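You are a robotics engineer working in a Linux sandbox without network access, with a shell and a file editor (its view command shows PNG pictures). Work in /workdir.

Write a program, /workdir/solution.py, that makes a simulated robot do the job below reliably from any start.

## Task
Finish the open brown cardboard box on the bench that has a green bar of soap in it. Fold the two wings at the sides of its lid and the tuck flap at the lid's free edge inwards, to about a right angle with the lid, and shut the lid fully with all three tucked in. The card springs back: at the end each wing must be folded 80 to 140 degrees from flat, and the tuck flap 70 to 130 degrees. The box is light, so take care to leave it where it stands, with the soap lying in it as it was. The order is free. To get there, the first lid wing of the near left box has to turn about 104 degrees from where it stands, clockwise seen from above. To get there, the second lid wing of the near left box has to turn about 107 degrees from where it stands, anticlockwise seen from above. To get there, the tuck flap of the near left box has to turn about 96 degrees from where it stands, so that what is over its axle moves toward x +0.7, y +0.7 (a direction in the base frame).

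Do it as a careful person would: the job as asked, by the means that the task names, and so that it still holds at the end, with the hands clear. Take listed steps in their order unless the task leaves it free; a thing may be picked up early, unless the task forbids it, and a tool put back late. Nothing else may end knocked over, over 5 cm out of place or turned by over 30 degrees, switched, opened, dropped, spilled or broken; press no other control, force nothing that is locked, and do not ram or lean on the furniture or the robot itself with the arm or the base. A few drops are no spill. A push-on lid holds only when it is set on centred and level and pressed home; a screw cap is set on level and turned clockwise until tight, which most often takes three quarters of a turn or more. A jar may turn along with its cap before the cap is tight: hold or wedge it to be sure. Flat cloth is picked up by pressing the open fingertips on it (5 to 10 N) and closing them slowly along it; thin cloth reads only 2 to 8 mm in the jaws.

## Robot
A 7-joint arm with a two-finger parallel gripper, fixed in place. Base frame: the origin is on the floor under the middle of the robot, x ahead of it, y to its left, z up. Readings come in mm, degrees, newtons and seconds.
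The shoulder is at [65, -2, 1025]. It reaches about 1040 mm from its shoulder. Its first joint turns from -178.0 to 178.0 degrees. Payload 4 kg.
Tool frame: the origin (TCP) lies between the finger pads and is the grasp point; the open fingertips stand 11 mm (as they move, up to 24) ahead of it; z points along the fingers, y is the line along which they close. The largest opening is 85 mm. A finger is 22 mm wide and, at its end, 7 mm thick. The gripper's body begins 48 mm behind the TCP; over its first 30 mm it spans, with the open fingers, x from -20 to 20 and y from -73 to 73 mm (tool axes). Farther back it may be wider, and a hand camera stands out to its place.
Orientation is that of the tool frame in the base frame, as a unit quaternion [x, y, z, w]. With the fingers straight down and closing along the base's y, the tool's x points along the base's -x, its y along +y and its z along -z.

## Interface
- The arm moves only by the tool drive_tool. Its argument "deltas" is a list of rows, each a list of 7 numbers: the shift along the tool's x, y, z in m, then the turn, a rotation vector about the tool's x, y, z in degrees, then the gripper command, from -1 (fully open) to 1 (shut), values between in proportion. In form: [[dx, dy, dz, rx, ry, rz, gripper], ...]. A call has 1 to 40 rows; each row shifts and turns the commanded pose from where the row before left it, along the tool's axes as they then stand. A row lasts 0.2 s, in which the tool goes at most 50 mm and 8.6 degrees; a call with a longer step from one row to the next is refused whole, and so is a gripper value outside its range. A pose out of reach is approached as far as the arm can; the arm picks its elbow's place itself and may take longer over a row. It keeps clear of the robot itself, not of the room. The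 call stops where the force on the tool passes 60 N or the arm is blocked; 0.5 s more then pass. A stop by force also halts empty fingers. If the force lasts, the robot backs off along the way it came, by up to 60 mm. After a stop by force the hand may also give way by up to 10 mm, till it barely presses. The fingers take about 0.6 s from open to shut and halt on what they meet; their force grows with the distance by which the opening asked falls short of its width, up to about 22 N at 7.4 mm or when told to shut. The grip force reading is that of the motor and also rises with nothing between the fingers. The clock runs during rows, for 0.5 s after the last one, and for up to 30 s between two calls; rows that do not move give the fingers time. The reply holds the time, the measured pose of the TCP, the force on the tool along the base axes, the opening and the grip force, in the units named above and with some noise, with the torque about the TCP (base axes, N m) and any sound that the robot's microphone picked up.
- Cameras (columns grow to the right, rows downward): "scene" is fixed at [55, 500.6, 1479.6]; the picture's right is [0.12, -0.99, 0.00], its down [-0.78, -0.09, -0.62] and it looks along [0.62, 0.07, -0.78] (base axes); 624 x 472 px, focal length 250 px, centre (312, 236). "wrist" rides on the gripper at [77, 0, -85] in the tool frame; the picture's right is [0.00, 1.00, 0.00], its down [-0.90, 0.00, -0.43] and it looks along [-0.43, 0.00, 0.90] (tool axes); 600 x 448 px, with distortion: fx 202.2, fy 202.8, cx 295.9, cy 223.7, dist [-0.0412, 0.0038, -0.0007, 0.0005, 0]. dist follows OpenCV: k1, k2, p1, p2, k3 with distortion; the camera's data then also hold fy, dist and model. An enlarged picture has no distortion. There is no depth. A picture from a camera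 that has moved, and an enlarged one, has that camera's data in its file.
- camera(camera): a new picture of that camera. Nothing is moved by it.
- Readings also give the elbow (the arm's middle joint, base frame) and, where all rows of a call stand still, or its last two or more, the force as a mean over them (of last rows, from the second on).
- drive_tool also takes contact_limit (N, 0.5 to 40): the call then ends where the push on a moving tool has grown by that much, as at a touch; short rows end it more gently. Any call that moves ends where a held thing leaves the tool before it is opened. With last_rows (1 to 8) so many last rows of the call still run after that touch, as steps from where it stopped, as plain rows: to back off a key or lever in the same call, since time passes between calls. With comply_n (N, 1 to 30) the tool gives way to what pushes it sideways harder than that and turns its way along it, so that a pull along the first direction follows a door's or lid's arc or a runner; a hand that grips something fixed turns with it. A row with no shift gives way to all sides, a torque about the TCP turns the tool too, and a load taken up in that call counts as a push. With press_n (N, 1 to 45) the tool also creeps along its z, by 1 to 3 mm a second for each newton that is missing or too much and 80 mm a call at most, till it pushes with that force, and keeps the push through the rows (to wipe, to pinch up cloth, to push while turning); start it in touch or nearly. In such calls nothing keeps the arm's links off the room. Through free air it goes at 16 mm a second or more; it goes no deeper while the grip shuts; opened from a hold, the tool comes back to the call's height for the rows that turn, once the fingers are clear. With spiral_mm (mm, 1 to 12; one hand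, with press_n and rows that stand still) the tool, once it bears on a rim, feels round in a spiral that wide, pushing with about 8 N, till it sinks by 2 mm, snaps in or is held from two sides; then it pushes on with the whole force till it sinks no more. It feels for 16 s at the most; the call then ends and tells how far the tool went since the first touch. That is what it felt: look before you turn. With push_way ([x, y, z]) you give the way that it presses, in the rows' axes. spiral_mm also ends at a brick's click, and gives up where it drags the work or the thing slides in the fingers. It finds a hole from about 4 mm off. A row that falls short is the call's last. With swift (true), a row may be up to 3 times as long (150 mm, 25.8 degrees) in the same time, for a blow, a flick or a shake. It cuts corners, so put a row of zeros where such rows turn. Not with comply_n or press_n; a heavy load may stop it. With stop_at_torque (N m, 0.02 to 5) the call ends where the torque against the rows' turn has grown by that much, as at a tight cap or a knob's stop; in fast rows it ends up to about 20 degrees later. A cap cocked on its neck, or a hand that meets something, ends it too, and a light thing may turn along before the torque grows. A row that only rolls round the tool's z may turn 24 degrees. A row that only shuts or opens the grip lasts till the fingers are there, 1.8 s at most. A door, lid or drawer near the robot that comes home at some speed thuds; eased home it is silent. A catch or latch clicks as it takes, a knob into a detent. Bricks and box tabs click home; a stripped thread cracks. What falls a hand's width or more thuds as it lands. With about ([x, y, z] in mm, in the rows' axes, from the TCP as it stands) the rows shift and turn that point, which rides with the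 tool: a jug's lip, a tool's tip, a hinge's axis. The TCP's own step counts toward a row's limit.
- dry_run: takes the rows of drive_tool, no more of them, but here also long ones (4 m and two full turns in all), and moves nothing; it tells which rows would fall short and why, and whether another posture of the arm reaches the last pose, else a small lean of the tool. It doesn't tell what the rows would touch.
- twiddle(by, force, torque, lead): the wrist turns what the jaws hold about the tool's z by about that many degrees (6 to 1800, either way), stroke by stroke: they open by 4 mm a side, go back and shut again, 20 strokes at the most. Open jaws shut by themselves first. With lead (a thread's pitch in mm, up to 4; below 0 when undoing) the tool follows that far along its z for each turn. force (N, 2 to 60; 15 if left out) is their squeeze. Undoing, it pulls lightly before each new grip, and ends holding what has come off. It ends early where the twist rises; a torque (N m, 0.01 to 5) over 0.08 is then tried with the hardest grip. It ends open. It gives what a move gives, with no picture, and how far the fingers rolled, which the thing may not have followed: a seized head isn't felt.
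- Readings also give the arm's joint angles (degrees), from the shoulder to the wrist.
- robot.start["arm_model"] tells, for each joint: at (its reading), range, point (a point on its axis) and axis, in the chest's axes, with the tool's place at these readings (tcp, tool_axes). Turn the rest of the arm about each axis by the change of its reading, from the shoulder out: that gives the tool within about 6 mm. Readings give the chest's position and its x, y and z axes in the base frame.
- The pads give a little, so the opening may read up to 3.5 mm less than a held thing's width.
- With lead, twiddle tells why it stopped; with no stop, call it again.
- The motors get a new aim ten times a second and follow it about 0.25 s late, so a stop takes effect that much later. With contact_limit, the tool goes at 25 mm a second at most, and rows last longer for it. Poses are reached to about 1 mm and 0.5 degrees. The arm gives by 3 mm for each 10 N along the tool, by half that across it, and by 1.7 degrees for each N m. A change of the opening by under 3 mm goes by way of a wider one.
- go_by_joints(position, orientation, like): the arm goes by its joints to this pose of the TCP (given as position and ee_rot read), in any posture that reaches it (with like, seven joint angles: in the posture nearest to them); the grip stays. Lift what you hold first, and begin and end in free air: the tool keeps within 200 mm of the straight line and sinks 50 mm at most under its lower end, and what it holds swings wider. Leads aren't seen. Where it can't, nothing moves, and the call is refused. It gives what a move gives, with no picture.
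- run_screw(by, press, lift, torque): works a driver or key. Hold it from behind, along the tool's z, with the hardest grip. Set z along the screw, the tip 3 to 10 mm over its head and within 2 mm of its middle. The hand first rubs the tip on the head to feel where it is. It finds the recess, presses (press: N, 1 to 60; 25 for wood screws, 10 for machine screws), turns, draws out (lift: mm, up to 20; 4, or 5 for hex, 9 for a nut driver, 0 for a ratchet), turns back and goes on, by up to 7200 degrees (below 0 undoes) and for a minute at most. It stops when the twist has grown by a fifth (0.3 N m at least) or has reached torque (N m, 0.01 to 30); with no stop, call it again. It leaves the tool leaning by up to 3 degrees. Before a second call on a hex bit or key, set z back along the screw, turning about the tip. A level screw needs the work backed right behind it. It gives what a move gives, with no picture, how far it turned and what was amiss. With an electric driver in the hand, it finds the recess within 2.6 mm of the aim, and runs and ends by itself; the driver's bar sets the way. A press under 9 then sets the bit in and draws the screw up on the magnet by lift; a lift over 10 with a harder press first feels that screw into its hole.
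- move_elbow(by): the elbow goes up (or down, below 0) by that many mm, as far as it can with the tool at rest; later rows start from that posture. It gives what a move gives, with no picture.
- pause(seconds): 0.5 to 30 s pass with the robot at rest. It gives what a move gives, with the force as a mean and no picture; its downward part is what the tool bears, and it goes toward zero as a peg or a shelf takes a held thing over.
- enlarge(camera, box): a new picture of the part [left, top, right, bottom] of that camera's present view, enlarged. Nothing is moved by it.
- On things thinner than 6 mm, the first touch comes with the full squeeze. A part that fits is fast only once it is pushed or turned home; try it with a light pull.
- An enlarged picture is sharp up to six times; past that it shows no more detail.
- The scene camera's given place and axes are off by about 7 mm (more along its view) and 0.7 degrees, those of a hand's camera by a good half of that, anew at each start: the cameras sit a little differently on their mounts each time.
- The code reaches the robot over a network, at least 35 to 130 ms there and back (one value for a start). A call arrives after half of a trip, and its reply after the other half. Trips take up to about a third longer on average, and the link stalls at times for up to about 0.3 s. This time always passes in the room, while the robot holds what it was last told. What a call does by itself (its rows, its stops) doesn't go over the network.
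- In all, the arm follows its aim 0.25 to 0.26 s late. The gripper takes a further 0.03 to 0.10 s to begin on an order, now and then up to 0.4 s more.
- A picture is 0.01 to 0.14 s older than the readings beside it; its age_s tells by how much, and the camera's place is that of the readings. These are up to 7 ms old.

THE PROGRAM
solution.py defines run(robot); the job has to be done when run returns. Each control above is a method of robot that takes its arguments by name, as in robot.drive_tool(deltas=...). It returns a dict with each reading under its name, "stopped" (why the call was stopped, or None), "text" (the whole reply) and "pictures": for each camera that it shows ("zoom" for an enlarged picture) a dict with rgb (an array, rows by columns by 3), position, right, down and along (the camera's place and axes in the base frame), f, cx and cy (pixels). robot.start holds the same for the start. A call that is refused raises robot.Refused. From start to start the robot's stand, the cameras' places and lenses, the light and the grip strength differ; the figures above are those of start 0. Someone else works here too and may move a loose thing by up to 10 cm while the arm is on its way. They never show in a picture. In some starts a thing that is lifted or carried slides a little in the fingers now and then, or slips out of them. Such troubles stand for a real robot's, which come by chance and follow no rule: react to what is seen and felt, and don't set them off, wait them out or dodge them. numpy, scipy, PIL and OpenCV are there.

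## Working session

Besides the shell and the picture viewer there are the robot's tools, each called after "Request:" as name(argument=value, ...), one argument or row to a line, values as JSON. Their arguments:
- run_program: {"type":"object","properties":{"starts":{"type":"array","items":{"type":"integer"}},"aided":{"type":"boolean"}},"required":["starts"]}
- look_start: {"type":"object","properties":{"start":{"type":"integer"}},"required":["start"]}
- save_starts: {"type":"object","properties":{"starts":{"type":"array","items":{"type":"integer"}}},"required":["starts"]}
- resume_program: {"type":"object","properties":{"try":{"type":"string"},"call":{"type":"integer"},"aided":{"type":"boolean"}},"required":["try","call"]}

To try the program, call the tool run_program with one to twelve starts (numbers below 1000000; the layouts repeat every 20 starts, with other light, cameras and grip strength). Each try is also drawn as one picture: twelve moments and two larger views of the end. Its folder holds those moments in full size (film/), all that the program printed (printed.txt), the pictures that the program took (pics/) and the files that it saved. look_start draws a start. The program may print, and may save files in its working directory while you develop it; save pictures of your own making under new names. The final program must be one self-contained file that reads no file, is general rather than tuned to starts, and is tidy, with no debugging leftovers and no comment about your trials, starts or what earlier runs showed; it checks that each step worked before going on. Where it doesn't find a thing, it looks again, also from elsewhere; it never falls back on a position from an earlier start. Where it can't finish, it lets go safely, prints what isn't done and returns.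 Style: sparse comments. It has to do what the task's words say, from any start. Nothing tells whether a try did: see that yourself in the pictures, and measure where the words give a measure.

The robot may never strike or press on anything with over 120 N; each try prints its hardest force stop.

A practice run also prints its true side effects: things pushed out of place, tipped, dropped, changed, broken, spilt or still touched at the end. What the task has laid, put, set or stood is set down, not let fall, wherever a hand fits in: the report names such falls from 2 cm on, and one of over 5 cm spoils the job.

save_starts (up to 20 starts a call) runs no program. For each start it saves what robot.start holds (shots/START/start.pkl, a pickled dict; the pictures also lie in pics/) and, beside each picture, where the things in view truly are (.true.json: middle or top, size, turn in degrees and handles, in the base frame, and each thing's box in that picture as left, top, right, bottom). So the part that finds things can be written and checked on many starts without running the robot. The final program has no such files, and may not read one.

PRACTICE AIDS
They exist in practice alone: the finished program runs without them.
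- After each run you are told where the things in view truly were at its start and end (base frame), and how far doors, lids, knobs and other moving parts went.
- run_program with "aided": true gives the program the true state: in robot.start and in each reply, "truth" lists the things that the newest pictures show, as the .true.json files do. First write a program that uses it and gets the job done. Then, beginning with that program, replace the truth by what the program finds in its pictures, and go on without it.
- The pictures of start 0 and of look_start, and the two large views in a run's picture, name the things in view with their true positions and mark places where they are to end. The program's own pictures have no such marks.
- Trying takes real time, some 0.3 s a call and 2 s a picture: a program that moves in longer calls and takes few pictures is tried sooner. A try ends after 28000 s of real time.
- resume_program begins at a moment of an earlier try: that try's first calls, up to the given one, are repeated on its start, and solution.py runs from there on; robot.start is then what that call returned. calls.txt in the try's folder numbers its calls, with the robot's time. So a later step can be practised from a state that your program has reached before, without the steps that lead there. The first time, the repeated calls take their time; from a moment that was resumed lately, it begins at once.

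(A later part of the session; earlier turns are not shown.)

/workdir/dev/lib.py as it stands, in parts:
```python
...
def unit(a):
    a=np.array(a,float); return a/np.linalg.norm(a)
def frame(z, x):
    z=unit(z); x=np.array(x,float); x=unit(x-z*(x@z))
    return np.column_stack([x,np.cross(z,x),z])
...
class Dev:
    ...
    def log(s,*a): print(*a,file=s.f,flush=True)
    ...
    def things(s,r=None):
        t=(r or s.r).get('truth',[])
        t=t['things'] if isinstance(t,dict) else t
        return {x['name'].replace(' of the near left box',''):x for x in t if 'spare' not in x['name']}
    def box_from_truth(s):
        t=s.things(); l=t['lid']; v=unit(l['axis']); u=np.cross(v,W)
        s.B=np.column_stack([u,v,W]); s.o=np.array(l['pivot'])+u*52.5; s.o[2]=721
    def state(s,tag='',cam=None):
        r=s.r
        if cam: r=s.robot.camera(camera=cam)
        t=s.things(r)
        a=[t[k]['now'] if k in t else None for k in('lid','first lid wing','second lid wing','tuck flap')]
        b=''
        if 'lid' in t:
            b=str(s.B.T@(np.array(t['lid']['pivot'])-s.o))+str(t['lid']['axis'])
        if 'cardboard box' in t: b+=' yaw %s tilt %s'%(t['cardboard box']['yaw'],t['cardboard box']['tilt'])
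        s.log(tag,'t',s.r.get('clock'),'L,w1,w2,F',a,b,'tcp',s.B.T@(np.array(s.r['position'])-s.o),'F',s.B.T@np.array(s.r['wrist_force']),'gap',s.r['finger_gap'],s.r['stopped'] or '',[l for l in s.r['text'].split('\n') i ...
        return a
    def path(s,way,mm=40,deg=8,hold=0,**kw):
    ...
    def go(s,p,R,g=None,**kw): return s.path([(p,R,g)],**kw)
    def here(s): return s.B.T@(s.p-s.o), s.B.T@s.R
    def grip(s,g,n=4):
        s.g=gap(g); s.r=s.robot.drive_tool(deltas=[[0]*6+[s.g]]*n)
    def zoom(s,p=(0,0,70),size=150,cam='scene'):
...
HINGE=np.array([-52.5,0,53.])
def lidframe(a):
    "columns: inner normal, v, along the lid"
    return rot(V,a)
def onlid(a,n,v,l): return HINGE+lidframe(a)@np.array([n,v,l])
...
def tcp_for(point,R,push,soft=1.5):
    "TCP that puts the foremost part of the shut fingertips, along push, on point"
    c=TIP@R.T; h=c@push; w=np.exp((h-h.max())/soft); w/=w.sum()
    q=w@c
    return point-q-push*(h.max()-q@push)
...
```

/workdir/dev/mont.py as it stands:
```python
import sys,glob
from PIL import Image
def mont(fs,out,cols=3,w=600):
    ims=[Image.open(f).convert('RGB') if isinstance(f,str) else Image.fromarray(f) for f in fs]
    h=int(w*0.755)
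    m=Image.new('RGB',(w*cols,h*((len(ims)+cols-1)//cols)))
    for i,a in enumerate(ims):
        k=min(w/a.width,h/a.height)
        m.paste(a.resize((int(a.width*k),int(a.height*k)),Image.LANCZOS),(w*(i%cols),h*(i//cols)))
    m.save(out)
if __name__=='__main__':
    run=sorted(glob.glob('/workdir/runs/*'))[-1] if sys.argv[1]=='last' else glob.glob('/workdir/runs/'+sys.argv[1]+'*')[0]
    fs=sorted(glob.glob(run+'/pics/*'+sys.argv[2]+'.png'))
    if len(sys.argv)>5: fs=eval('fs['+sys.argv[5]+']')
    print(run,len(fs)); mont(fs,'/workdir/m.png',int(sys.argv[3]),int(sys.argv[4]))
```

Request:
run_program(
  starts=[2],
  aided=true,
)

```text
start 2: the program ran to its end; ended at 83 s after 53 calls; force stops 0; side effects: none; picture: runs/007_start2/film.png
truly, at the start (base frame, mm): first lid wing of the near left box middle [464.0, 445.0, 819.0], turned to 6.0 degrees (shut 90.0, open 0.0); second lid wing of the near left box middle [585.0, 322.0, 819.0], turned to 3.0 degrees (shut 90.0, open 0.0); tuck flap of the near left box middle [517.0, 376.0, 884.0], turned to 4.0 degrees (shut 90.0, open 0.0); lid of the near left box middle [523.0, 382.0, 823.0], turned to -8.0 degrees (shut 90.0, open -10.0); back wall of the near left box middle [528.0, 387.0, 748.0], turned to 90.0 degrees (shut 90.0, open 0.0)
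truly, at the end (base frame, mm): first lid wing of the near left box middle [512.0, 481.0, 758.0], turned to 114.0 degrees (shut 90.0, open 0.0); second lid wing of the near left box middle [617.0, 374.0, 774.0], turned to 3.1 degrees (shut 90.0, open 0.0); tuck flap of the near left box middle [591.0, 470.0, 763.0], turned to 119.6 degrees (shut 90.0, open 0.0); lid of the near left box middle [560.0, 439.0, 775.0], turned to 89.1 degrees (shut 90.0, open -10.0); rim fold of the near left box middle [598.0, 477.0, 775.0], turned to 90.0 degrees (shut 90.0, open 0.0); back wall of the near left box middle [523.0, 404.0, 748.0], turned to 90.9 degrees (shut 90.0, open 0.0); second side wall of the near left box middle [612.0, 389.0, 748.0], turned to 89.1 degrees (shut 90.0, open 0.0); first back ear of the near left box middle [488.0, 443.0, 748.0], turned to 90.7 degrees (shut 90.0, open 0.0); locking flap of the near left box middle [596.0, 475.0, 748.0], turned to 90.0 degrees (shut 90.0, open 0.0); front wall of the near left box middle [600.0, 478.0, 748.0], turned to 89.1 degrees (shut 90.0, open 0.0); first side wall of the near left box middle [511.0, 493.0, 748.0], turned to 89.1 degrees (shut 90.0, open 0.0); first front ear of the near left box middle [562.0, 514.0, 749.0], turned to 88.9 degrees (shut 90.0, open 0.0); cardboard box middle [561.0, 441.0, 721.0], turned 44.0 degrees
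truly, parts that move: first lid wing of the near left box turns from 90 (shut) to 0 (open) degrees: 6 at the start, 6 to 125.6 on the way, 114 at the end; second lid wing of the near left box turns from 90 (shut) to 0 (open) degrees: 3 at the start, 2.3 to 90.4 on the way, 3.1 at the end; tuck flap of the near left box turns from 90 (shut) to 0 (open) degrees: 4 at the start, 4 to 127.5 on the way, 119.6 at the end; lid of the near left box turns from 90 (shut) to -10 (open) degrees: -8 at the start, -8.9 to 89.2 on the way, 89.1 at the end; back wall of the near left box turns from 90 (shut) to 0 (open) degrees: 90 at the start, 88.6 to 91 on the way, 90.9 at the end; first side wall of the near left box turns from 90 (shut) to 0 (open) degrees: 90.5 at the start, 89.1 to 90.5 on the way, 89.1 at the end; rim fold of the near left box turns from 90 (shut) to 0 (open) degrees: 90 at the start, 89.9 to 90.1 on the way, 90 at the end; locking flap of the near left box turns from 90 (shut) to 0 (open) degrees: 90 at the start, 89.9 to 90.1 on the way, 90 at the end
```

```bash
cd /workdir; cat $(ls -d runs/*|tail -1)/log.txt | sed 's/\[-0.71, 0.71, 0.0\]//; s/L,w1,w2,F//'; python3 dev/mont.py last zoom 4 450
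```

```text
start t 0.0  [-8.0, 6.0, 3.0, 4.0] [-52.5   0.   53. ] tcp [-313.1 -149.5  341.9] F [-0.1  0.   0.4] gap 85.3  
above t 2.6  [-8.0, 6.0, 3.0, 4.0] [-52.5   0.   53. ] yaw 45.0 tilt 0 tcp [-94.6 122.  240.8] F [0.3 0.3 0.3] gap 0.0  
near t 4.4  [-8.0, 6.0, 3.0, 4.0] [-52.5   0.   53. ] yaw 45.0 tilt 0 tcp [-85.9 100.7  89.7] F [ 1.  -0.7  0.3] gap 0.0  
to 5 t 6.5  [-8.0, 6.1, 3.0, 4.0] [-51.1  -0.   53. ] yaw 45.0 tilt 0 tcp [-71.  112.   85.3] F [ 0.3 -1.   0.2] gap 0.0  
to 25 t 8.3  [-3.3, 18.7, 3.0, 4.0] [-51.1  -0.   53. ] yaw 45.0 tilt 0 tcp [-62.3 111.4  84.7] F [0.3 0.4 0.2] gap 0.0  
to 45 t 10.1  [-2.6, 36.5, 3.0, 4.0] [-51.1  -0.   53. ][-0.7, 0.71, 0.0] yaw 45.0 tilt 0 tcp [-54.6 106.8  85.9] F [ 0.2 -0.2  0.1] gap 0.0  
to 65 t 11.8  [-4.8, 60.0, 3.0, 4.0] [-50.4   0.7  53. ][-0.7, 0.71, 0.0] yaw 45.0 tilt 0 tcp [-47.9  99.5  87.7] F [ 0.1  0.8 -0.3] gap 0.0  
to 85 t 14.0  [-3.2, 82.6, 3.0, 4.0] [-49.7   0.   53. ][-0.69, 0.72, 0.0] yaw 44.0 tilt 0 tcp [-30.4  93.1  91.6] F [ 0.   0.7 -0.1] gap 0.0  
to 105 t 15.8  [-4.5, 103.4, 3.0, 4.0] [-49.   -2.1  53. ][-0.7, 0.72, 0.0] yaw 44.0 tilt 0 tcp [-27.5  84.8  93.5] F [-0.5 -0.1  0.2] gap 0.0  ['heard: thud']
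to 125 t 17.6  [-7.1, 125.6, 3.0, 4.0] [-51.1  -2.8  53. ][-0.7, 0.71, 0.0] yaw 45.0 tilt 0 tcp [-30.9  75.   91.9] F [ 0.7 -0.3  0.7] gap 0.0  
off t 19.1  [-7.6, 114.4, 3.0, 4.0] [-51.1  -2.8  53. ][-0.7, 0.71, 0.0] yaw 45.0 tilt 0 tcp [-26.3 106.2 102.5] F [ 0.4 -0.1  0.2] gap 0.0  
above t 23.2  [-7.6, 114.4, 3.0, 4.0] [-51.1  -2.8  53. ][-0.7, 0.71, 0.0] yaw 45.0 tilt 0 tcp [ -94.1 -121.4  240.2] F [-0.6  0.5 -0.2] gap 0.0  
near t 25.0  [-7.6, 114.4, 3.0, 4.0] [-51.1  -2.8  53. ][-0.7, 0.71, 0.0] yaw 45.0 tilt 0 tcp [ -85.  -102.7   89.8] F [-0.4  0.1  0.3] gap 0.0  
to 5 t 27.1  [-7.6, 114.4, 3.3, 4.0] [-49.7  -2.8  53. ][-0.7, 0.71, 0.0] yaw 45.0 tilt 0 tcp [ -71.  -113.1   86.1] F [0.8 0.5 0.7] gap 0.0  
to 25 t 28.8  [-3.8, 114.4, 19.2, 4.0] [-49.7  -2.8  53. ][-0.7, 0.71, 0.0] yaw 45.0 tilt 0 tcp [ -61.6 -112.9   86.1] F [-0.8 -0.1 -0.7] gap 0.0  
to 45 t 30.6  [-3.0, 114.3, 38.3, 4.0] [-49.   -3.5  53. ] yaw 45.0 tilt 0 tcp [ -54.8 -106.8   87.2] F [-0.1  0.4 -0.2] gap 0.0  
to 65 t 32.4  [-2.6, 114.3, 64.0, 4.0] [-49.   -3.5  53. ] yaw 45.0 tilt 0 tcp [-47.4 -99.6  87.8] F [-0.1  0.1  1.3] gap 0.0  
to 85 t 34.6  [-1.8, 114.2, 78.0, 4.0] [-45.4   0.   53. ][-0.72, 0.69, 0.0] yaw 46.0 tilt 0 tcp [-29.4 -93.6  91.9] F [-0.6 -0.5 -0.4] gap 0.0  
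to 105 t 36.4  [-3.3, 114.2, 84.0, 4.0] [-42.6   7.1  53. ][-0.72, 0.69, 0.0] yaw 46.0 tilt 0 tcp [-27.  -85.1  92.4] F [ 0.4  0.  -0.4] gap 0.0  
to 125 t 38.2  [-4.4, 114.2, 90.4, 4.0] [-43.3  14.8  53. ][-0.7, 0.72, 0.0] yaw 44.0 tilt 0 tcp [-30.6 -76.4  91.7] F [ 0.6 -0.9 -0.2] gap 0.0  ['heard: thud']
off t 39.7  [-6.2, 114.2, 79.2, 4.0] [-43.3  14.8  53. ][-0.7, 0.72, 0.0] yaw 44.0 tilt 0 tcp [ -24.4 -104.9  102.3] F [ 1.1 -0.4 -0.6] gap 0.0  
above t 43.1  [-6.2, 114.2, 79.2, 4.0] [-43.3  14.8  53. ][-0.7, 0.72, 0.0] yaw 44.0 tilt 0 tcp [-81.2   0.6 250.4] F [0.2 0.1 0.4] gap 0.0  
near t 44.5  [-6.2, 114.2, 79.2, 4.0] [-43.3  14.8  53. ][-0.7, 0.72, 0.0] yaw 44.0 tilt 0 tcp [-69.    0.2 202.6] F [-0.1  0.1 -0.3] gap 0.0  
th 15 t 45.9  [-6.2, 114.2, 79.2, 4.0] [-43.3  14.8  53. ][-0.7, 0.72, 0.0] yaw 44.0 tilt 0 tcp [-63.7   0.2 199.1] F [-0.1  0.8  0.1] gap 0.0  
th 30 t 47.3  [-4.1, 114.2, 79.1, 4.1] [-43.3  14.8  53. ][-0.7, 0.72, 0.0] yaw 44.0 tilt 0 tcp [-56.   -0.4 199.5] F [ 0.1 -0.9  2.5] gap 0.0  
th 45 t 48.7  [-8.9, 114.1, 79.1, 43.4] [-43.3  14.8  53. ][-0.7, 0.72, 0.0] yaw 44.0 tilt 0 tcp [-50.4   0.4 195.1] F [-0.1  1.1  1.5] gap 0.0  
th 60 t 50.1  [-7.9, 114.1, 79.1, 58.7] [-44.   15.6  53. ][-0.7, 0.72, 0.0] yaw 44.0 tilt 0 tcp [-45.8  -0.4 190.8] F [-0.4  0.2  1. ] gap 0.0  
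th 75 t 51.5  [-7.5, 114.1, 79.1, 74.2] [-44.7  14.8  53. ][-0.7, 0.72, 0.0] yaw 44.0 tilt 0 tcp [-42.9   0.  185.3] F [ 0.  -0.1  0.4] gap 0.0  
th 90 t 52.9  [-7.1, 114.1, 79.1, 90.2] [-45.4  15.6  53. ][-0.7, 0.72, 0.0] yaw 44.0 tilt 0 tcp [-41.5   0.4 178.8] F [-0.4 -0.3 -0.1] gap 0.0  ['heard: thud']
over t 54.5  [-8.8, 114.1, 79.1, 127.5] [-44.7  14.8  53. ][-0.7, 0.72, 0.0] yaw 44.0 tilt 0 tcp [-42.2   0.  170.7] F [ 0.6 -0.3  1.1] gap 0.0  
rel t 57.3  [-8.9, 114.1, 79.1, 117.6] [-45.4  15.6  53. ][-0.7, 0.72, 0.0] yaw 44.0 tilt 0 tcp [-44.9   0.7 203.6] F [-0.6 -0.4  0.6] gap 0.0  
behind t 59.5  [-8.9, 114.1, 79.1, 117.6] [-45.4  15.6  53. ][-0.7, 0.72, 0.0] yaw 44.0 tilt 0 tcp [-108.6    0.3  134.5] F [-0.2 -0.4  0.5] gap 0.0  
push 20 t 64.0  [14.3, 114.1, 79.1, 117.3] [-43.3  14.8  53. ][-0.7, 0.72, 0.0] yaw 44.0 tilt 0 tcp [-46.    0.6 144.5] F [0.  0.8 0.3] gap 0.0  
push 50 t 67.6  [45.5, 114.1, 71.0, 117.1] [-43.3  14.8  53. ][-0.7, 0.72, 0.0] yaw 44.0 tilt 0 tcp [-10.9   0.2 121.6] F [ 0.4 -0.4 -0.5] gap 0.0  
push 70 t 70.0  [67.5, 114.0, 56.9, 117.0] [-43.3  14.8  53. ][-0.7, 0.72, 0.0] yaw 44.0 tilt 0 tcp [ 17.4   0.1 106.2] F [-0.1 -0.4 -0.1] gap 0.0  
push 80 t 71.8  [77.6, 114.0, 40.5, 117.6] [-43.3  14.8  53. ][-0.7, 0.72, 0.0] yaw 44.0 tilt 0 tcp [22.  -0.3 94.6] F [0.2 0.6 2.7] gap 0.0  
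push 86 t 73.4  [84.0, 114.0, 10.0, 120.7] [-42.6  15.6  53. ][-0.7, 0.72, 0.0] yaw 44.0 tilt 0 tcp [23.7 -0.1 86.8] F [ 0.4 -0.3  2.8] gap 0.0  
push 90 t 74.9  [88.4, 114.0, 5.8, 121.0] [-42.6  15.6  53. ][-0.7, 0.72, 0.0] yaw 44.0 tilt 0 tcp [24.1 -0.5 81.2] F [-1.  -0.3  3.5] gap 0.0  
push 91 t 76.5  [89.1, 114.0, 3.7, 121.0] [-42.6  15.6  53. ][-0.7, 0.72, 0.0] yaw 44.0 tilt 0 tcp [24.5 -0.4 80.6] F [ 0.1 -0.4  4.2] gap 0.0  
push 92 t 78.1  [89.2, 114.0, 2.5, 120.6] [-42.6  15.6  53. ][-0.7, 0.72, 0.0] yaw 44.0 tilt 0 tcp [24.2 -0.1 80.4] F [ 0.6 -0.2  4. ] gap 0.0  
push 93 t 79.7  [89.1, 114.0, 2.3, 120.2] [-42.6  15.6  53. ][-0.7, 0.72, 0.0] yaw 44.0 tilt 0 tcp [24.2 -0.4 80.4] F [-2.8  0.1  7.6] gap 0.0  
rel t 82.2  [89.1, 114.0, 3.1, 119.6] [-42.6  15.6  53. ][-0.7, 0.72, 0.0] yaw 44.0 tilt 0 tcp [ 23.7  -0.4 104.9] F [-0.6 -0.7  0.6] gap 0.0  
end t 83.4  [89.1, 114.0, 3.1, 119.6] [-42.6  15.6  53. ][-0.7, 0.72, 0.0] yaw 44.0 tilt 0 tcp [-26.3   0.1 204.5] F [ 0.3 -0.4  0. ] gap 0.0  
/workdir/runs/007_start2 8
```

View /workdir/m.png

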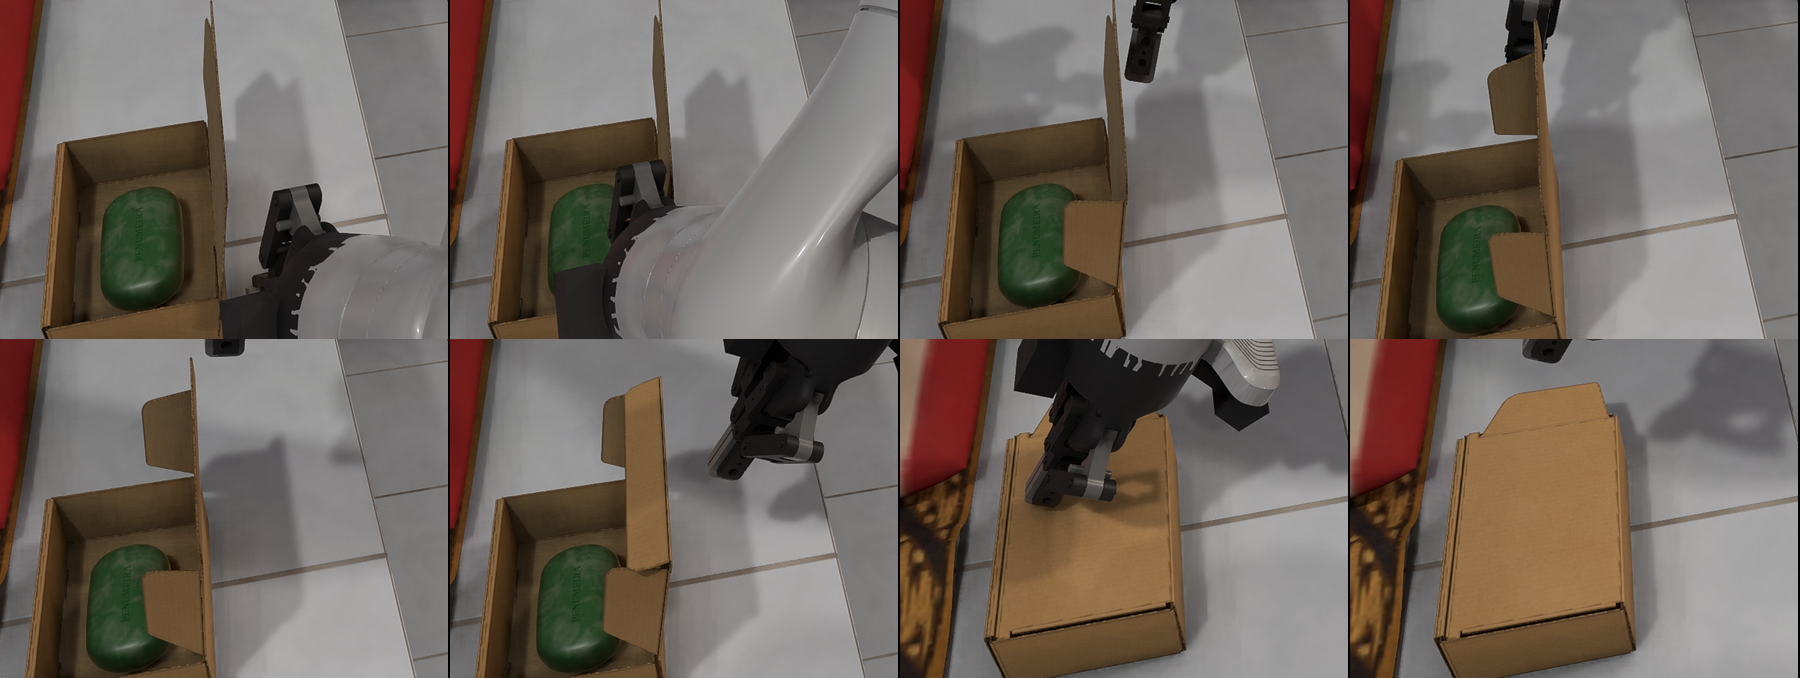

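```bash
cd /workdir; cat >> dev/lib.py <<'E'
def wing_pose(L,side,th,r=25,l=58,lean=12,err=(0,0,0),turn=0):
    t=np.radians(th); F=lidframe(L)
    rad=F@np.array([np.sin(t),side*np.cos(t),0]); up=F@W
    P=onlid(L,0,side*69.3,l)+r*rad+np.array(err)
    t=np.radians(th+turn); rad=F@np.array([np.sin(t),side*np.cos(t),0])
    R=frame(-up-np.tan(np.radians(lean))*rad,rad)
    return P-24*R[:,2],R
E
sed -i 's/^        s.log(tag,/        b=b.replace("[-0.71, 0.71, 0.0]","")\n        s.log(tag,/; s/,.L,w1,w2,F.,a/,a/' dev/lib.py
cat > solution.py <<'E'
import sys; sys.path.insert(0,'/workdir/dev')
from lib import *
def run(robot):
    d=Dev(robot); d.box_from_truth(); d.state('start')
    L=-8
    for side in (1,-1):
        d.go(*wing_pose(L,side,5,l=150),25); d.state('above')
        d.go(*wing_pose(L,side,5),25,mm=20,hold=2); d.state('near'); d.zoom((-50,0,100),110)
        d.grip(4.5); d.state('grip'); robot.camera(camera='wrist')
        for a in range(5,125,20):
            d.path([wing_pose(L,side,b) for b in np.arange(a+5,a+21,5)],hold=1); d.state('to %d'%(a+20))
        d.zoom((-50,0,100),110); robot.camera(camera='wrist')
        d.path([wing_pose(L,side,b) for b in (120,115,110)],hold=1); d.state('back')
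        d.grip(9); d.state('open')
        d.go(*wing_pose(L,side,110,l=150),mm=15); d.state('off')
    R=lidframe(L)@frame(-W,U)
    d.go(onlid(L,0,0,180),R,0,hold=2); d.state('above'); d.zoom((-50,0,100),110)
    def tip(th): return 24.5*np.sin(np.radians(th)), 99+24.5*np.cos(np.radians(th))
    d.go(onlid(L,2+4,0,124+24+3),R,0,hold=2); d.state('near')
    for th in (15,30,45,60,75,90):
        n,l=tip(th)
        d.go(onlid(L,n+4,0,l+24),R,0,mm=2,hold=0); d.state('th %d'%th)
    d.go(onlid(L,n+2,0,l+24-7),R,0,mm=3,hold=2); d.state('over')
    d.go(onlid(L,n+4,0,l+24+25),R,0,mm=4,hold=2); d.state('rel')
    R=frame(-W+0.6*U,U)
    d.go([-110,0,200],R,0); d.go([-110,0,135],R,0); d.state('behind');d.zoom((-50,0,100),110)
    def lp(a):
        push=lidframe(a)@U
        return tcp_for(onlid(a,-0.75,0,80),R,push),R
    a0=-15
    for a in (20,50,70,76,80,83,86,88,90,91,92,93):
        d.path([lp(b) for b in np.linspace(a0,a,2+(a-a0)//5)[1:]],mm=6,hold=2); d.state('push %d'%a); a0=a
    d.zoom((0,0,50),110)
    p,R=d.here(); d.go(p+[0,0,30],R,mm=5,hold=3); d.state('rel'); d.go(p+[-50,0,130],R); d.zoom((0,0,50),110);d.state('end')
E
```

```text
(no output)
```

Request:
run_program(
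  starts=[2],
  aided=true,
)

```text
start 2: the program ran to its end; ended at 85 s after 62 calls; force stops 0; side effects: none; picture: runs/008_start2/film.png
truly, at the start (base frame, mm): first lid wing of the near left box middle [464.0, 445.0, 819.0], turned to 6.0 degrees (shut 90.0, open 0.0); second lid wing of the near left box middle [585.0, 322.0, 819.0], turned to 3.0 degrees (shut 90.0, open 0.0); tuck flap of the near left box middle [517.0, 376.0, 884.0], turned to 4.0 degrees (shut 90.0, open 0.0); lid of the near left box middle [523.0, 382.0, 823.0], turned to -8.0 degrees (shut 90.0, open -10.0); back wall of the near left box middle [528.0, 387.0, 748.0], turned to 90.0 degrees (shut 90.0, open 0.0)
truly, at the end (base frame, mm): first lid wing of the near left box middle [513.0, 464.0, 761.0], turned to 108.6 degrees (shut 90.0, open 0.0); tuck flap of the near left box middle [605.0, 462.0, 784.0], turned to -8.3 degrees (shut 90.0, open 0.0); lid of the near left box middle [561.0, 420.0, 778.0], turned to 85.6 degrees (shut 90.0, open -10.0); rim fold of the near left box middle [599.0, 457.0, 775.0], turned to 90.4 degrees (shut 90.0, open 0.0); back wall of the near left box middle [524.0, 385.0, 748.0], turned to 90.8 degrees (shut 90.0, open 0.0); first back ear of the near left box middle [490.0, 424.0, 748.0], turned to 90.3 degrees (shut 90.0, open 0.0); locking flap of the near left box middle [598.0, 456.0, 748.0], turned to 90.4 degrees (shut 90.0, open 0.0); second side wall of the near left box middle [612.0, 369.0, 748.0], turned to 90.0 degrees (shut 90.0, open 0.0); front wall of the near left box middle [601.0, 459.0, 748.0], turned to 89.7 degrees (shut 90.0, open 0.0); first side wall of the near left box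 middle [512.0, 474.0, 748.0], turned to 90.0 degrees (shut 90.0, open 0.0); cardboard box middle [562.0, 422.0, 721.0], turned 44.0 degrees
truly, parts that move: first lid wing of the near left box turns from 90 (shut) to 0 (open) degrees: 6 at the start, 6 to 119.2 on the way, 108.6 at the end; second lid wing of the near left box turns from 90 (shut) to 0 (open) degrees: 3 at the start, 3 to 114.9 on the way, 106.4 at the end; tuck flap of the near left box turns from 90 (shut) to 0 (open) degrees: 4 at the start, -19.3 to 4 on the way, -8.3 at the end; lid of the near left box turns from 90 (shut) to -10 (open) degrees: -8 at the start, -8.8 to 89.2 on the way, 85.6 at the end; back wall of the near left box turns from 90 (shut) to 0 (open) degrees: 90 at the start, 88 to 90.9 on the way, 90.8 at the end; first side wall of the near left box turns from 90 (shut) to 0 (open) degrees: 90.5 at the start, 90 to 90.5 on the way, 90 at the end; rim fold of the near left box turns from 90 (shut) to 0 (open) degrees: 90 at the start, 90 to 90.5 on the way, 90.4 at the end; locking flap of the near left box turns from 90 (shut) to 0 (open) degrees: 90 at the start, 90 to 90.5 on the way, 90.4 at the end
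```

```bash
cd /workdir; cat $(ls -d runs/*|tail -1)/log.txt; python3 dev/mont.py last '' 4 450 2:
```

```text
start t 0.0 [-8.0, 6.0, 3.0, 4.0] [-52.5   0.   53. ] tcp [-313.1 -149.5  341.9] F [-0.1  0.   0.4] gap 85.3  
above t 2.7 [-8.0, 6.0, 3.0, 4.0] [-52.5   0.   53. ] yaw 45.0 tilt 0 tcp [-74.2 100.1 225.2] F [ 0.5 -0.1  0.5] gap 24.8  
near t 4.7 [-8.0, 6.0, 3.0, 4.0] [-52.5   0.   53. ] yaw 45.0 tilt 0 tcp [-62.2  99.2 133.7] F [ 0.1 -0.3 -0.1] gap 24.8  
grip t 6.4 [-8.0, 6.0, 3.0, 4.0] [-52.5   0.   53. ] yaw 45.0 tilt 0 tcp [-62.1  99.3 133.7] F [0.3 0.7 0.3] gap 3.7  
to 25 t 8.1 [-7.8, 21.7, 3.0, 4.0] [-51.8   0.7  53. ][-0.7, 0.71, 0.0] yaw 44.0 tilt 0 tcp [-52.4  96.2 135.4] F [ 0.6 -1.1  0.8] gap 2.7  
to 45 t 9.6 [-6.6, 42.7, 3.0, 4.0] [-53.9   4.2  53. ][-0.68, 0.74, 0.0] yaw 43.0 tilt 0 tcp [-43.7  90.8 135.8] F [ 0.4 -0.2  0. ] gap 2.1  
to 65 t 11.2 [-3.3, 62.3, 3.0, 4.0] [-53.2   4.9  53. ][-0.67, 0.74, 0.0] yaw 42.0 tilt 0 tcp [-37.4  82.2 137.6] F [-0.3  1.1  0.7] gap 3.6  
to 85 t 12.8 [-2.0, 83.0, 3.0, 4.0] [-53.9   1.4  53. ][-0.68, 0.73, 0.0] yaw 43.0 tilt 0 tcp [-34.5  72.1 138.1] F [ 1.  -0.1 -0.2] gap 3.6  
to 105 t 14.4 [-3.6, 103.3, 3.0, 4.0] [-53.9  -1.4  53. ][-0.69, 0.72, 0.0] yaw 44.0 tilt 0 tcp [-35.5  61.9 139.3] F [0.1 0.8 0.4] gap 3.6  ['heard: thud']
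to 125 t 16.0 [-8.7, 119.2, 3.0, 1.6] [-56.   -2.1  53. ][-0.7, 0.72, 0.0] yaw 44.0 tilt 0 tcp [-40.1  51.8 137.7] F [-0.3 -0.3 -0.3] gap 3.6  
back t 17.6 [-8.8, 106.4, 3.0, 1.9] [-56.   -2.1  53. ][-0.7, 0.72, 0.0] yaw 44.0 tilt 0 tcp [-36.7  59.4 138.1] F [ 0.1  0.2 -0.1] gap 3.6  
open t 19.0 [-8.8, 106.4, 3.0, 1.9] [-56.   -2.1  53. ][-0.7, 0.72, 0.0] yaw 44.0 tilt 0 tcp [-36.7  59.3 138. ] F [-0.3  0.1  0.3] gap 9.4  
off t 21.0 [-8.8, 106.4, 3.0, 1.9] [-56.   -2.1  53. ][-0.7, 0.72, 0.0] yaw 44.0 tilt 0 tcp [-49.   59.1 229. ] F [ 0.1 -0.1 -0.3] gap 9.4  
above t 23.4 [-8.8, 106.4, 3.0, 1.9] [-56.   -2.1  53. ][-0.7, 0.72, 0.0] yaw 44.0 tilt 0 tcp [ -73.4 -100.1  224.9] F [1.4 0.1 0.3] gap 25.1  
near t 25.4 [-8.8, 106.4, 3.0, 1.9] [-56.   -2.1  53. ][-0.7, 0.72, 0.0] yaw 44.0 tilt 0 tcp [ -61.3 -100.3  134.8] F [ 0.  -0.1  0.4] gap 25.1  
grip t 27.1 [-6.1, 106.7, 5.5, 2.1] [-54.6  -2.1  53. ][-0.7, 0.72, 0.0] yaw 44.0 tilt 0 tcp [ -61.3 -100.3  134.9] F [-0.5 -0.1 -0.9] gap 4.7  
to 25 t 28.7 [-3.7, 107.0, 21.5, 2.3] [-54.6  -2.1  53. ][-0.7, 0.71, 0.0] yaw 44.0 tilt 0 tcp [-51.8 -96.2 136.1] F [-0.5  0.4  0.8] gap 4.2  
to 45 t 30.3 [-1.7, 107.3, 41.3, 2.6] [-54.6  -3.5  53. ] yaw 45.0 tilt 0 tcp [-42.7 -90.6 137.5] F [-0.3 -0.6 -0.4] gap 5.0  
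to 65 t 31.9 [-1.4, 107.5, 65.1, 2.8] [-54.6  -3.5  53. ][-0.71, 0.7, 0.0] yaw 45.0 tilt 0 tcp [-36.8 -82.  138.6] F [-0.3 -0.1  0.8] gap 5.0  
to 85 t 33.5 [-1.3, 107.7, 85.2, 2.9] [-54.6  -0.7  53. ][-0.7, 0.71, 0.0] yaw 45.0 tilt 0 tcp [-34. -72. 139.] F [0.3 0.8 0.2] gap 5.0  
to 105 t 35.1 [-3.6, 107.8, 102.9, 3.1] [-55.3   1.4  53. ][-0.69, 0.72, 0.0] yaw 44.0 tilt 0 tcp [-34.7 -61.9 138.3] F [ 0.6 -0.2 -0.1] gap 5.0  ['heard: thud']
to 125 t 36.7 [-7.7, 108.0, 114.3, 2.4] [-57.4   0.7  53. ][-0.69, 0.72, 0.0] yaw 44.0 tilt 0 tcp [-38.1 -52.5 138.1] F [-0.2 -1.6 -0.4] gap 5.0  
back t 38.3 [-8.3, 108.1, 105.1, 2.5] [-58.2   1.4  53. ][-0.69, 0.72, 0.0] yaw 44.0 tilt 0 tcp [-35.8 -59.  138.5] F [ 0.8  0.2 -1.3] gap 5.0  
open t 39.9 [-8.3, 108.1, 105.1, 2.5] [-58.2   1.4  53. ][-0.69, 0.72, 0.0] yaw 44.0 tilt 0 tcp [-35.9 -59.2 138.5] F [ 0.7  0.6 -0.6] gap 9.4  
off t 41.9 [-8.3, 108.1, 105.1, 2.5] [-58.2   1.4  53. ][-0.69, 0.72, 0.0] yaw 44.0 tilt 0 tcp [-48.  -59.3 231.5] F [-0.1  0.8 -0.2] gap 9.4  
above t 43.5 [-8.3, 108.1, 105.1, 2.5] [-58.2   1.4  53. ][-0.69, 0.72, 0.0] yaw 44.0 tilt 0 tcp [-77.2  -0.9 233. ] F [ 0.3  0.1 -0.2] gap 0.1  
near t 44.7 [-8.3, 108.1, 105.1, 2.5] [-58.2   1.4  53. ][-0.69, 0.72, 0.0] yaw 44.0 tilt 0 tcp [-67.7  -0.5 205.8] F [ 0.6  0.1 -0.2] gap 0.1  
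th 15 t 46.1 [-8.3, 108.1, 105.1, 2.5] [-58.2   1.4  53. ][-0.69, 0.72, 0.0] yaw 44.0 tilt 0 tcp [-62.2   0.9 201.5] F [ 0.1  0.3 -0.2] gap 0.1  
th 30 t 47.5 [-8.3, 108.1, 105.1, 2.5] [-58.2   1.4  53. ][-0.69, 0.72, 0.0] yaw 44.0 tilt 0 tcp [-56.2  -0.5 200.1] F [-1.1 -0.2 -0.9] gap 0.1  
th 45 t 48.9 [-8.3, 108.1, 105.1, 2.5] [-58.2   1.4  53. ][-0.69, 0.72, 0.0] yaw 44.0 tilt 0 tcp [-50.8  -0.  196.2] F [ 0.1  0.1 -0.2] gap 0.1  
th 60 t 50.3 [-8.3, 108.1, 105.1, 2.5] [-58.2   1.4  53. ][-0.69, 0.72, 0.0] yaw 44.0 tilt 0 tcp [-46.1   0.4 191.9] F [-0.4 -0.8  0. ] gap 0.1  
th 75 t 51.7 [-8.3, 108.1, 105.1, 2.5] [-58.2   1.4  53. ][-0.69, 0.72, 0.0] yaw 44.0 tilt 0 tcp [-42.   -0.3 186.5] F [-0.1  0.9  0.3] gap 0.1  
th 90 t 53.1 [-8.3, 108.1, 105.1, 2.5] [-58.2   1.4  53. ][-0.69, 0.72, 0.0] yaw 44.0 tilt 0 tcp [-41.8  -0.1 181. ] F [-0.2  0.8  0.5] gap 0.1  
over t 54.7 [-8.3, 108.1, 105.1, 2.5] [-58.2   1.4  53. ][-0.69, 0.72, 0.0] yaw 44.0 tilt 0 tcp [-41.3   0.1 172.7] F [-1.   0.7 -0.5] gap 0.1  
rel t 57.5 [-8.3, 108.1, 105.1, 2.5] [-58.2   1.4  53. ][-0.69, 0.72, 0.0] yaw 44.0 tilt 0 tcp [-45.4  -1.6 205.1] F [ 0.6 -0.6 -0.2] gap 0.1  
behind t 60.1 [-8.3, 108.1, 105.1, 2.5] [-58.2   1.4  53. ][-0.69, 0.72, 0.0] yaw 44.0 tilt 0 tcp [-110.4   -1.1  134.9] F [-0.1  0.3 -0.8] gap 0.1  
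push 20 t 65.0 [21.5, 108.3, 105.6, 2.9] [-55.3   1.4  53. ][-0.69, 0.72, 0.0] yaw 44.0 tilt 0 tcp [-46.7  -0.  145.2] F [ 0.8 -0.4  0.2] gap 0.1  
push 50 t 67.9 [50.3, 108.4, 105.9, 3.2] [-55.3   1.4  53. ][-0.69, 0.72, 0.0] yaw 44.0 tilt 0 tcp [-11.3   0.6 123.2] F [-0.4 -0.3 -0.3] gap 0.1  
push 70 t 70.7 [69.7, 108.4, 106.0, 3.4] [-55.3   1.4  53. ][-0.69, 0.72, 0.0] yaw 44.0 tilt 0 tcp [ 17.4   0.5 107.6] F [0.2 0.5 0.8] gap 0.1  
push 76 t 72.1 [76.0, 108.5, 106.1, 3.5] [-55.3   1.4  53. ][-0.69, 0.72, 0.0] yaw 44.0 tilt 0 tcp [20.4 -0.4 99.1] F [-0.6  0.2  1.5] gap 0.1  
push 80 t 73.3 [79.7, 108.5, 106.1, 3.6] [-55.3   1.4  53. ][-0.69, 0.72, 0.0] yaw 44.0 tilt 0 tcp [22.  -0.8 94.3] F [ 0.4  0.5 -0.1] gap 0.1  
push 83 t 74.5 [82.7, 108.5, 106.2, 3.6] [-55.3   1.4  53. ][-0.69, 0.72, 0.0] yaw 44.0 tilt 0 tcp [22.5  0.1 89.9] F [ 0.9  0.1 -0.4] gap 0.1  
push 86 t 75.7 [85.2, 108.5, 106.2, 3.7] [-55.3   1.4  53. ][-0.69, 0.72, 0.0] yaw 44.0 tilt 0 tcp [23.4 -0.1 86.5] F [-0.1  0.  -0.4] gap 0.1  
push 88 t 76.9 [87.0, 108.5, 106.3, 3.7] [-55.3   1.4  53. ][-0.69, 0.72, 0.0] yaw 44.0 tilt 0 tcp [23.4 -0.4 83.9] F [ 0.8  0.8 -0.1] gap 0.1  
push 90 t 78.1 [88.6, 108.5, 106.3, -2.0] [-55.3   1.4  53. ][-0.69, 0.72, 0.0] yaw 44.0 tilt 0 tcp [23.3 -0.6 81.5] F [ 0.7 -0.6  2.2] gap 0.1  
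push 91 t 79.2 [88.6, 108.5, 106.3, -4.0] [-55.3   1.4  53. ][-0.69, 0.72, 0.0] yaw 44.0 tilt 0 tcp [23.4 -0.5 81.3] F [-0.3 -1.4  3.3] gap 0.1  
push 92 t 80.4 [88.7, 108.6, 106.3, -6.4] [-55.3   1.4  53. ][-0.69, 0.72, 0.0] yaw 44.0 tilt 0 tcp [23.5 -0.5 81. ] F [-1.1 -1.   5.4] gap 0.1  
push 93 t 81.6 [89.2, 108.6, 106.4, -19.3] [-55.3   1.4  53. ][-0.69, 0.72, 0.0] yaw 44.0 tilt 0 tcp [23.7 -0.4 80.4] F [-1.1 -1.9  5.3] gap 0.1  
rel t 84.1 [85.6, 108.6, 106.4, -8.3] [-55.3   1.4  53. ][-0.69, 0.72, 0.0] yaw 44.0 tilt 0 tcp [ 23.5   0.4 105.8] F [0.5 0.9 0.1] gap 0.1  
end t 85.3 [85.6, 108.6, 106.4, -8.3] [-55.3   1.4  53. ][-0.69, 0.72, 0.0] yaw 44.0 tilt 0 tcp [-26.3  -0.1 207.6] F [-1.   1.   0.2] gap 0.1  
/workdir/runs/008_start2 12
```

View /workdir/m.png

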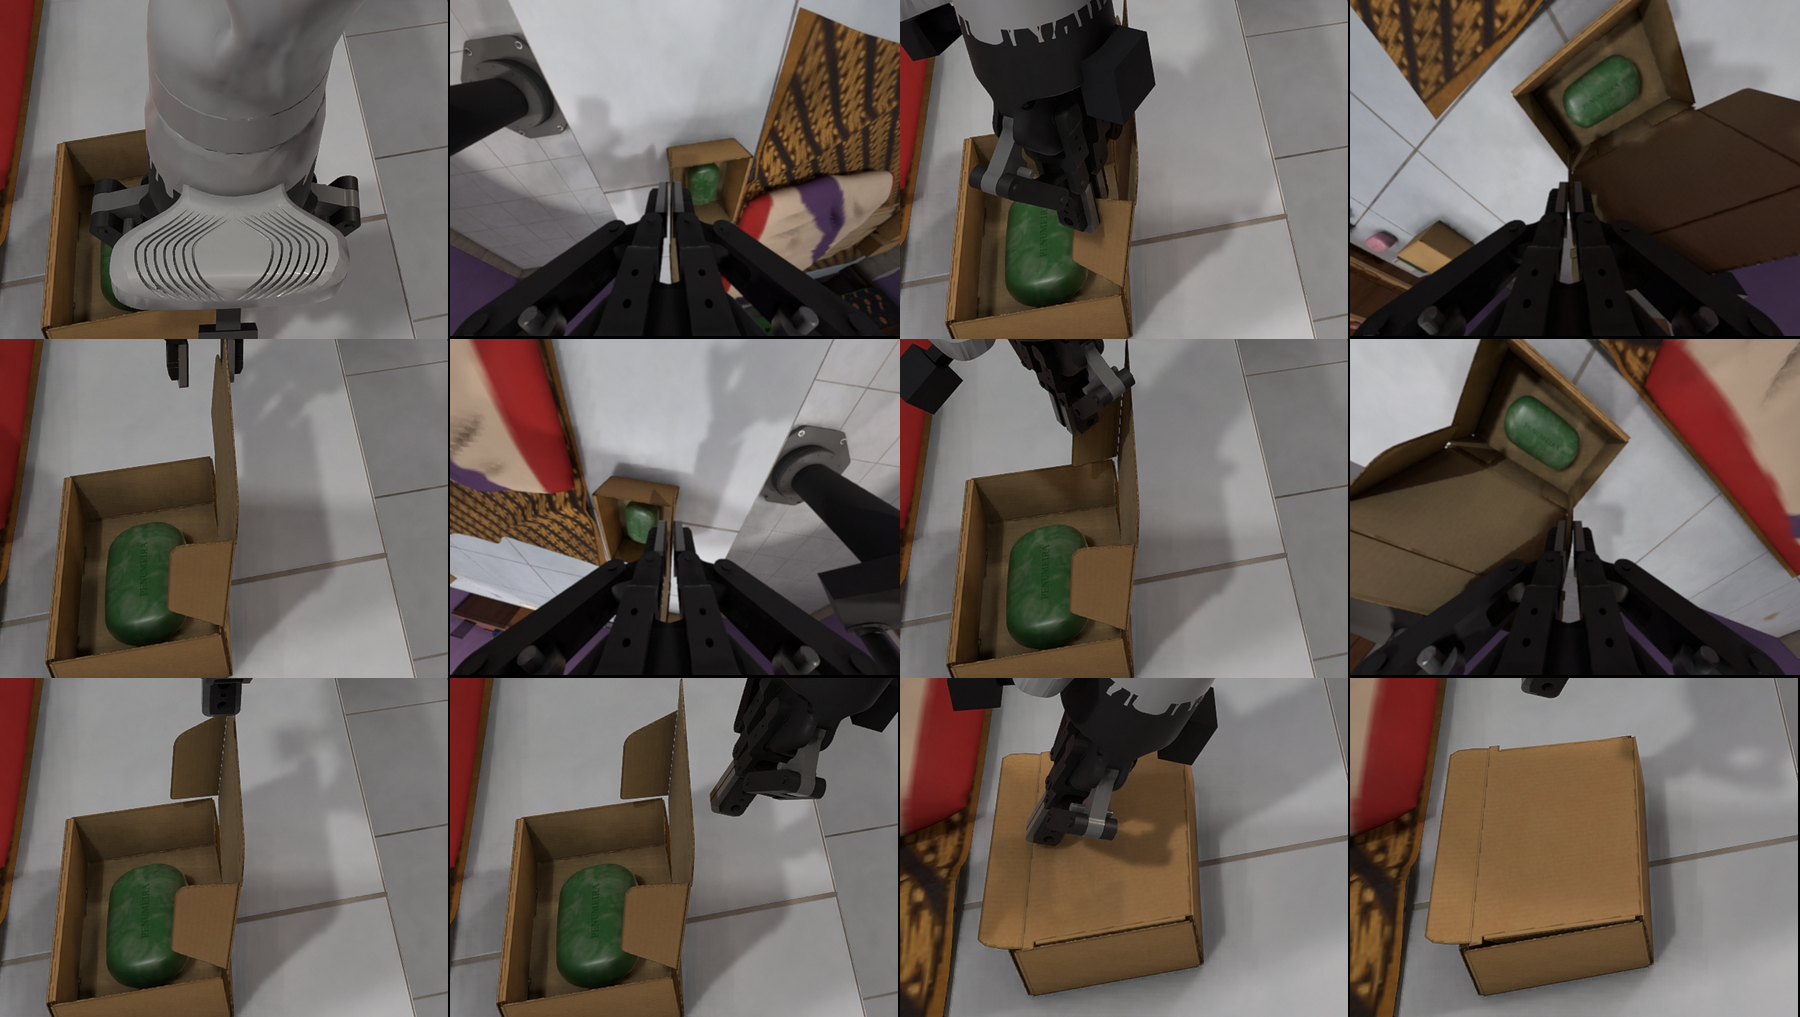

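```bash
cd /workdir; cat >> dev/lib.py <<'E'
def resync(d):
    "box frame and absolute lid angle from truth"
    t=d.things()
    a,b=np.array(t['first lid wing']['pivot']),np.array(t['second lid wing']['pivot'])
    v=unit((a-b)*[1,1,0]); u=np.cross(v,W); d.B=np.column_stack([u,v,W])
    h=np.array(t['lid']['pivot']); d.o=h+u*52.5; d.o[2]=721
    f=np.array(t['tuck flap']['pivot'])-h
    return np.degrees(np.arctan2(f@u,f[2])),t['first lid wing']['now'],t['second lid wing']['now'],t['tuck flap']['now']
def flap_pose(L,ang,r=10,x=V):
    R=frame(-lidframe(ang)@W,x)
    return onlid(L,0,0,99)+r*(lidframe(ang)@W)-24*R[:,2],R
_st=Dev.state
def state2(s,tag='',cam=None):
    t=s.things()
    a=[t[k]['now'] if k in t else None for k in('lid','first lid wing','second lid wing','tuck flap','back wall')]
    if not hasattr(s,'o0'): s.o0,s.B0=s.o.copy(),s.B.copy()
    b=s.B0.T@(np.array(t['lid']['pivot'])-s.o0)-HINGE if 'lid' in t else None
    y=t['cardboard box']['yaw'] if 'cardboard box' in t else None
    e=s.B.T@(np.array(s.r['position'])-s.p); er=np.degrees(Rot.from_matrix(Rot.from_quat(s.r['ee_rot']).as_matrix()@s.R.T).as_rotvec())
    s.log(tag,a,b[:2] if b is not None else None,y,'err',e,'%.1f'%np.linalg.norm(er),'Fz',s.r['wrist_force'][2],'gap',s.r['finger_gap'],s.r['stopped'] or '')
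Dev.state=state2
E
cat > solution.py <<'E'
import sys; sys.path.insert(0,'/workdir/dev')
from lib import *
def run(robot):
    d=Dev(robot); d.box_from_truth(); d.state('start')
    d.go([-20,0,260],frame(-W,U),85); d.state('view'); robot.camera(camera='wrist')
    for i in range(3): d.grip(85,1); d.state('still')
    for side,g in ((1,6.5),(-1,6.5)):
        L,*_=resync(d); kw=dict(lean=22,r=26)
        d.go(*wing_pose(L,side,5,l=150,**kw),25); d.state('above')
        d.go(*wing_pose(L,side,5,l=56,**kw),25,mm=20,hold=2); d.state('near')
        d.grip(g); d.state('grip')
        for a in range(5,125,30):
            d.path([wing_pose(L,side,b,l=56,**kw) for b in np.arange(a+5,a+31,5)]); d.state('to %d'%(a+30))
        d.path([wing_pose(L,side,b,l=56,**kw) for b in (130,)]); d.state('130')
        d.path([wing_pose(L,side,b,l=56,**kw) for b in (125,120,115,110)],hold=1); d.state('back')
        d.grip(12); d.state('open')
        d.go(*wing_pose(L,side,110,l=150,**kw),mm=15); d.state('off')
    L,*_=resync(d)
    d.go(*flap_pose(L,L+4,r=60),25); d.state('above')
    d.go(*flap_pose(L,L+4,r=4),25,mm=15); d.state('near')
    d.grip(3); d.state('grip')
    for dl,an in ((0,3),(0,12),(-6,12),(-12,12)):
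        d.go(*flap_pose(L+dl,an,r=4),deg=3,mm=4); d.state('pre %d %d'%(dl,an))
    d.zoom((-50,0,130),80)
    d.grip(20); d.state('open')
    d.go(*flap_pose(L-6,12,r=50),mm=15); d.state('off')
    L,_,_,F=resync(d)
    R=lidframe(L)@frame(-W,U)
    d.go(onlid(L,0,0,180),R,0,hold=2); d.state('above')
    def tip(th): return 24.5*np.sin(np.radians(th)), 99+24.5*np.cos(np.radians(th))
    n,l=tip(F)
    d.go(onlid(L,n+2,0,l+24+4),R,0,hold=2); d.state('near')
    for th in np.linspace(F,90,5)[1:]:
        n,l=tip(th)
        d.go(onlid(L,n+2,0,l+24),R,0,mm=2,hold=0); d.state('th %d'%th)
    d.go(onlid(L,n+2,0,l+24-7),R,0,mm=3,hold=2); d.state('over')
    d.go(onlid(L,n+4,0,l+24+25),R,0,mm=4,hold=2); d.state('rel')
    L,_,_,F=resync(d)
    R=frame(-W+0.6*U,U)
    d.go([-120,0,210],R,0); d.go([-120,0,135],R,0); d.state('behind');d.zoom((-50,0,100),110)
    def lp(a):
        push=lidframe(a)@U
        return tcp_for(onlid(a,-0.75,0,80),R,push),R
    a0=-25
    for a in (20,70,76,80,83,86,88,90,91,92,93):
        d.path([lp(b) for b in np.linspace(a0,a,2+(a-a0)//5)[1:]],mm=8); d.state('push %d'%a); a0=a
    d.zoom((0,0,50),110)
    p,R=d.here(); d.go(p+[0,0,30],R,mm=5,hold=3); d.state('rel'); d.go(p+[-50,0,130],R); d.zoom((0,0,50),110);d.state('end')
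E
```

```text
(no output)
```

Request:
run_program(
  starts=[2],
  aided=true,
)

```text
start 2: the program ran to its end; ended at 93 s after 63 calls; force stops 0; side effects: none; picture: runs/009_start2/film.png
truly, at the start (base frame, mm): first lid wing of the near left box middle [464.0, 445.0, 819.0], turned to 6.0 degrees (shut 90.0, open 0.0); second lid wing of the near left box middle [585.0, 322.0, 819.0], turned to 3.0 degrees (shut 90.0, open 0.0); tuck flap of the near left box middle [517.0, 376.0, 884.0], turned to 4.0 degrees (shut 90.0, open 0.0); lid of the near left box middle [523.0, 382.0, 823.0], turned to -8.0 degrees (shut 90.0, open -10.0); back wall of the near left box middle [528.0, 387.0, 748.0], turned to 90.0 degrees (shut 90.0, open 0.0)
truly, at the end (base frame, mm): first lid wing of the near left box middle [516.0, 468.0, 773.0], turned to 110.5 degrees (shut 90.0, open 0.0); tuck flap of the near left box middle [597.0, 456.0, 794.0], turned to 92.7 degrees (shut 90.0, open 0.0); lid of the near left box middle [560.0, 421.0, 791.0], turned to 70.3 degrees (shut 90.0, open -10.0); rim fold of the near left box middle [601.0, 460.0, 775.0], turned to 90.5 degrees (shut 90.0, open 0.0); back wall of the near left box middle [526.0, 387.0, 748.0], turned to 90.8 degrees (shut 90.0, open 0.0); first back ear of the near left box middle [492.0, 426.0, 748.0], turned to 90.6 degrees (shut 90.0, open 0.0); bar of soap middle [564.0, 424.0, 736.0], turned -46.0 degrees; locking flap of the near left box middle [600.0, 459.0, 748.0], turned to 90.5 degrees (shut 90.0, open 0.0); first side wall of the near left box middle [514.0, 476.0, 748.0], turned to 89.9 degrees (shut 90.0, open 0.0); front wall of the near left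 box middle [603.0, 462.0, 748.0], turned to 89.1 degrees (shut 90.0, open 0.0); cardboard box middle [564.0, 424.0, 721.0], turned 44.0 degrees
truly, parts that move: first lid wing of the near left box turns from 90 (shut) to 0 (open) degrees: 6 at the start, 6 to 121.1 on the way, 110.5 at the end; second lid wing of the near left box turns from 90 (shut) to 0 (open) degrees: 3 at the start, 3 to 120 on the way, 110.9 at the end; tuck flap of the near left box turns from 90 (shut) to 0 (open) degrees: 4 at the start, 1.6 to 105.5 on the way, 92.7 at the end; lid of the near left box turns from 90 (shut) to -10 (open) degrees: -8 at the start, -25.1 to 74.9 on the way, 70.3 at the end; back wall of the near left box turns from 90 (shut) to 0 (open) degrees: 90 at the start, 86.6 to 91.3 on the way, 90.8 at the end; rim fold of the near left box turns from 90 (shut) to 0 (open) degrees: 90 at the start, 90 to 90.5 on the way, 90.5 at the end; locking flap of the near left box turns from 90 (shut) to 0 (open) degrees: 90 at the start, 90 to 90.5 on the way, 90.5 at the end; first side wall of the near left box turns from 90 (shut) to 0 (open) degrees: 90.5 at the start, 89.9 to 90.5 on the way, 89.9 at the end
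```

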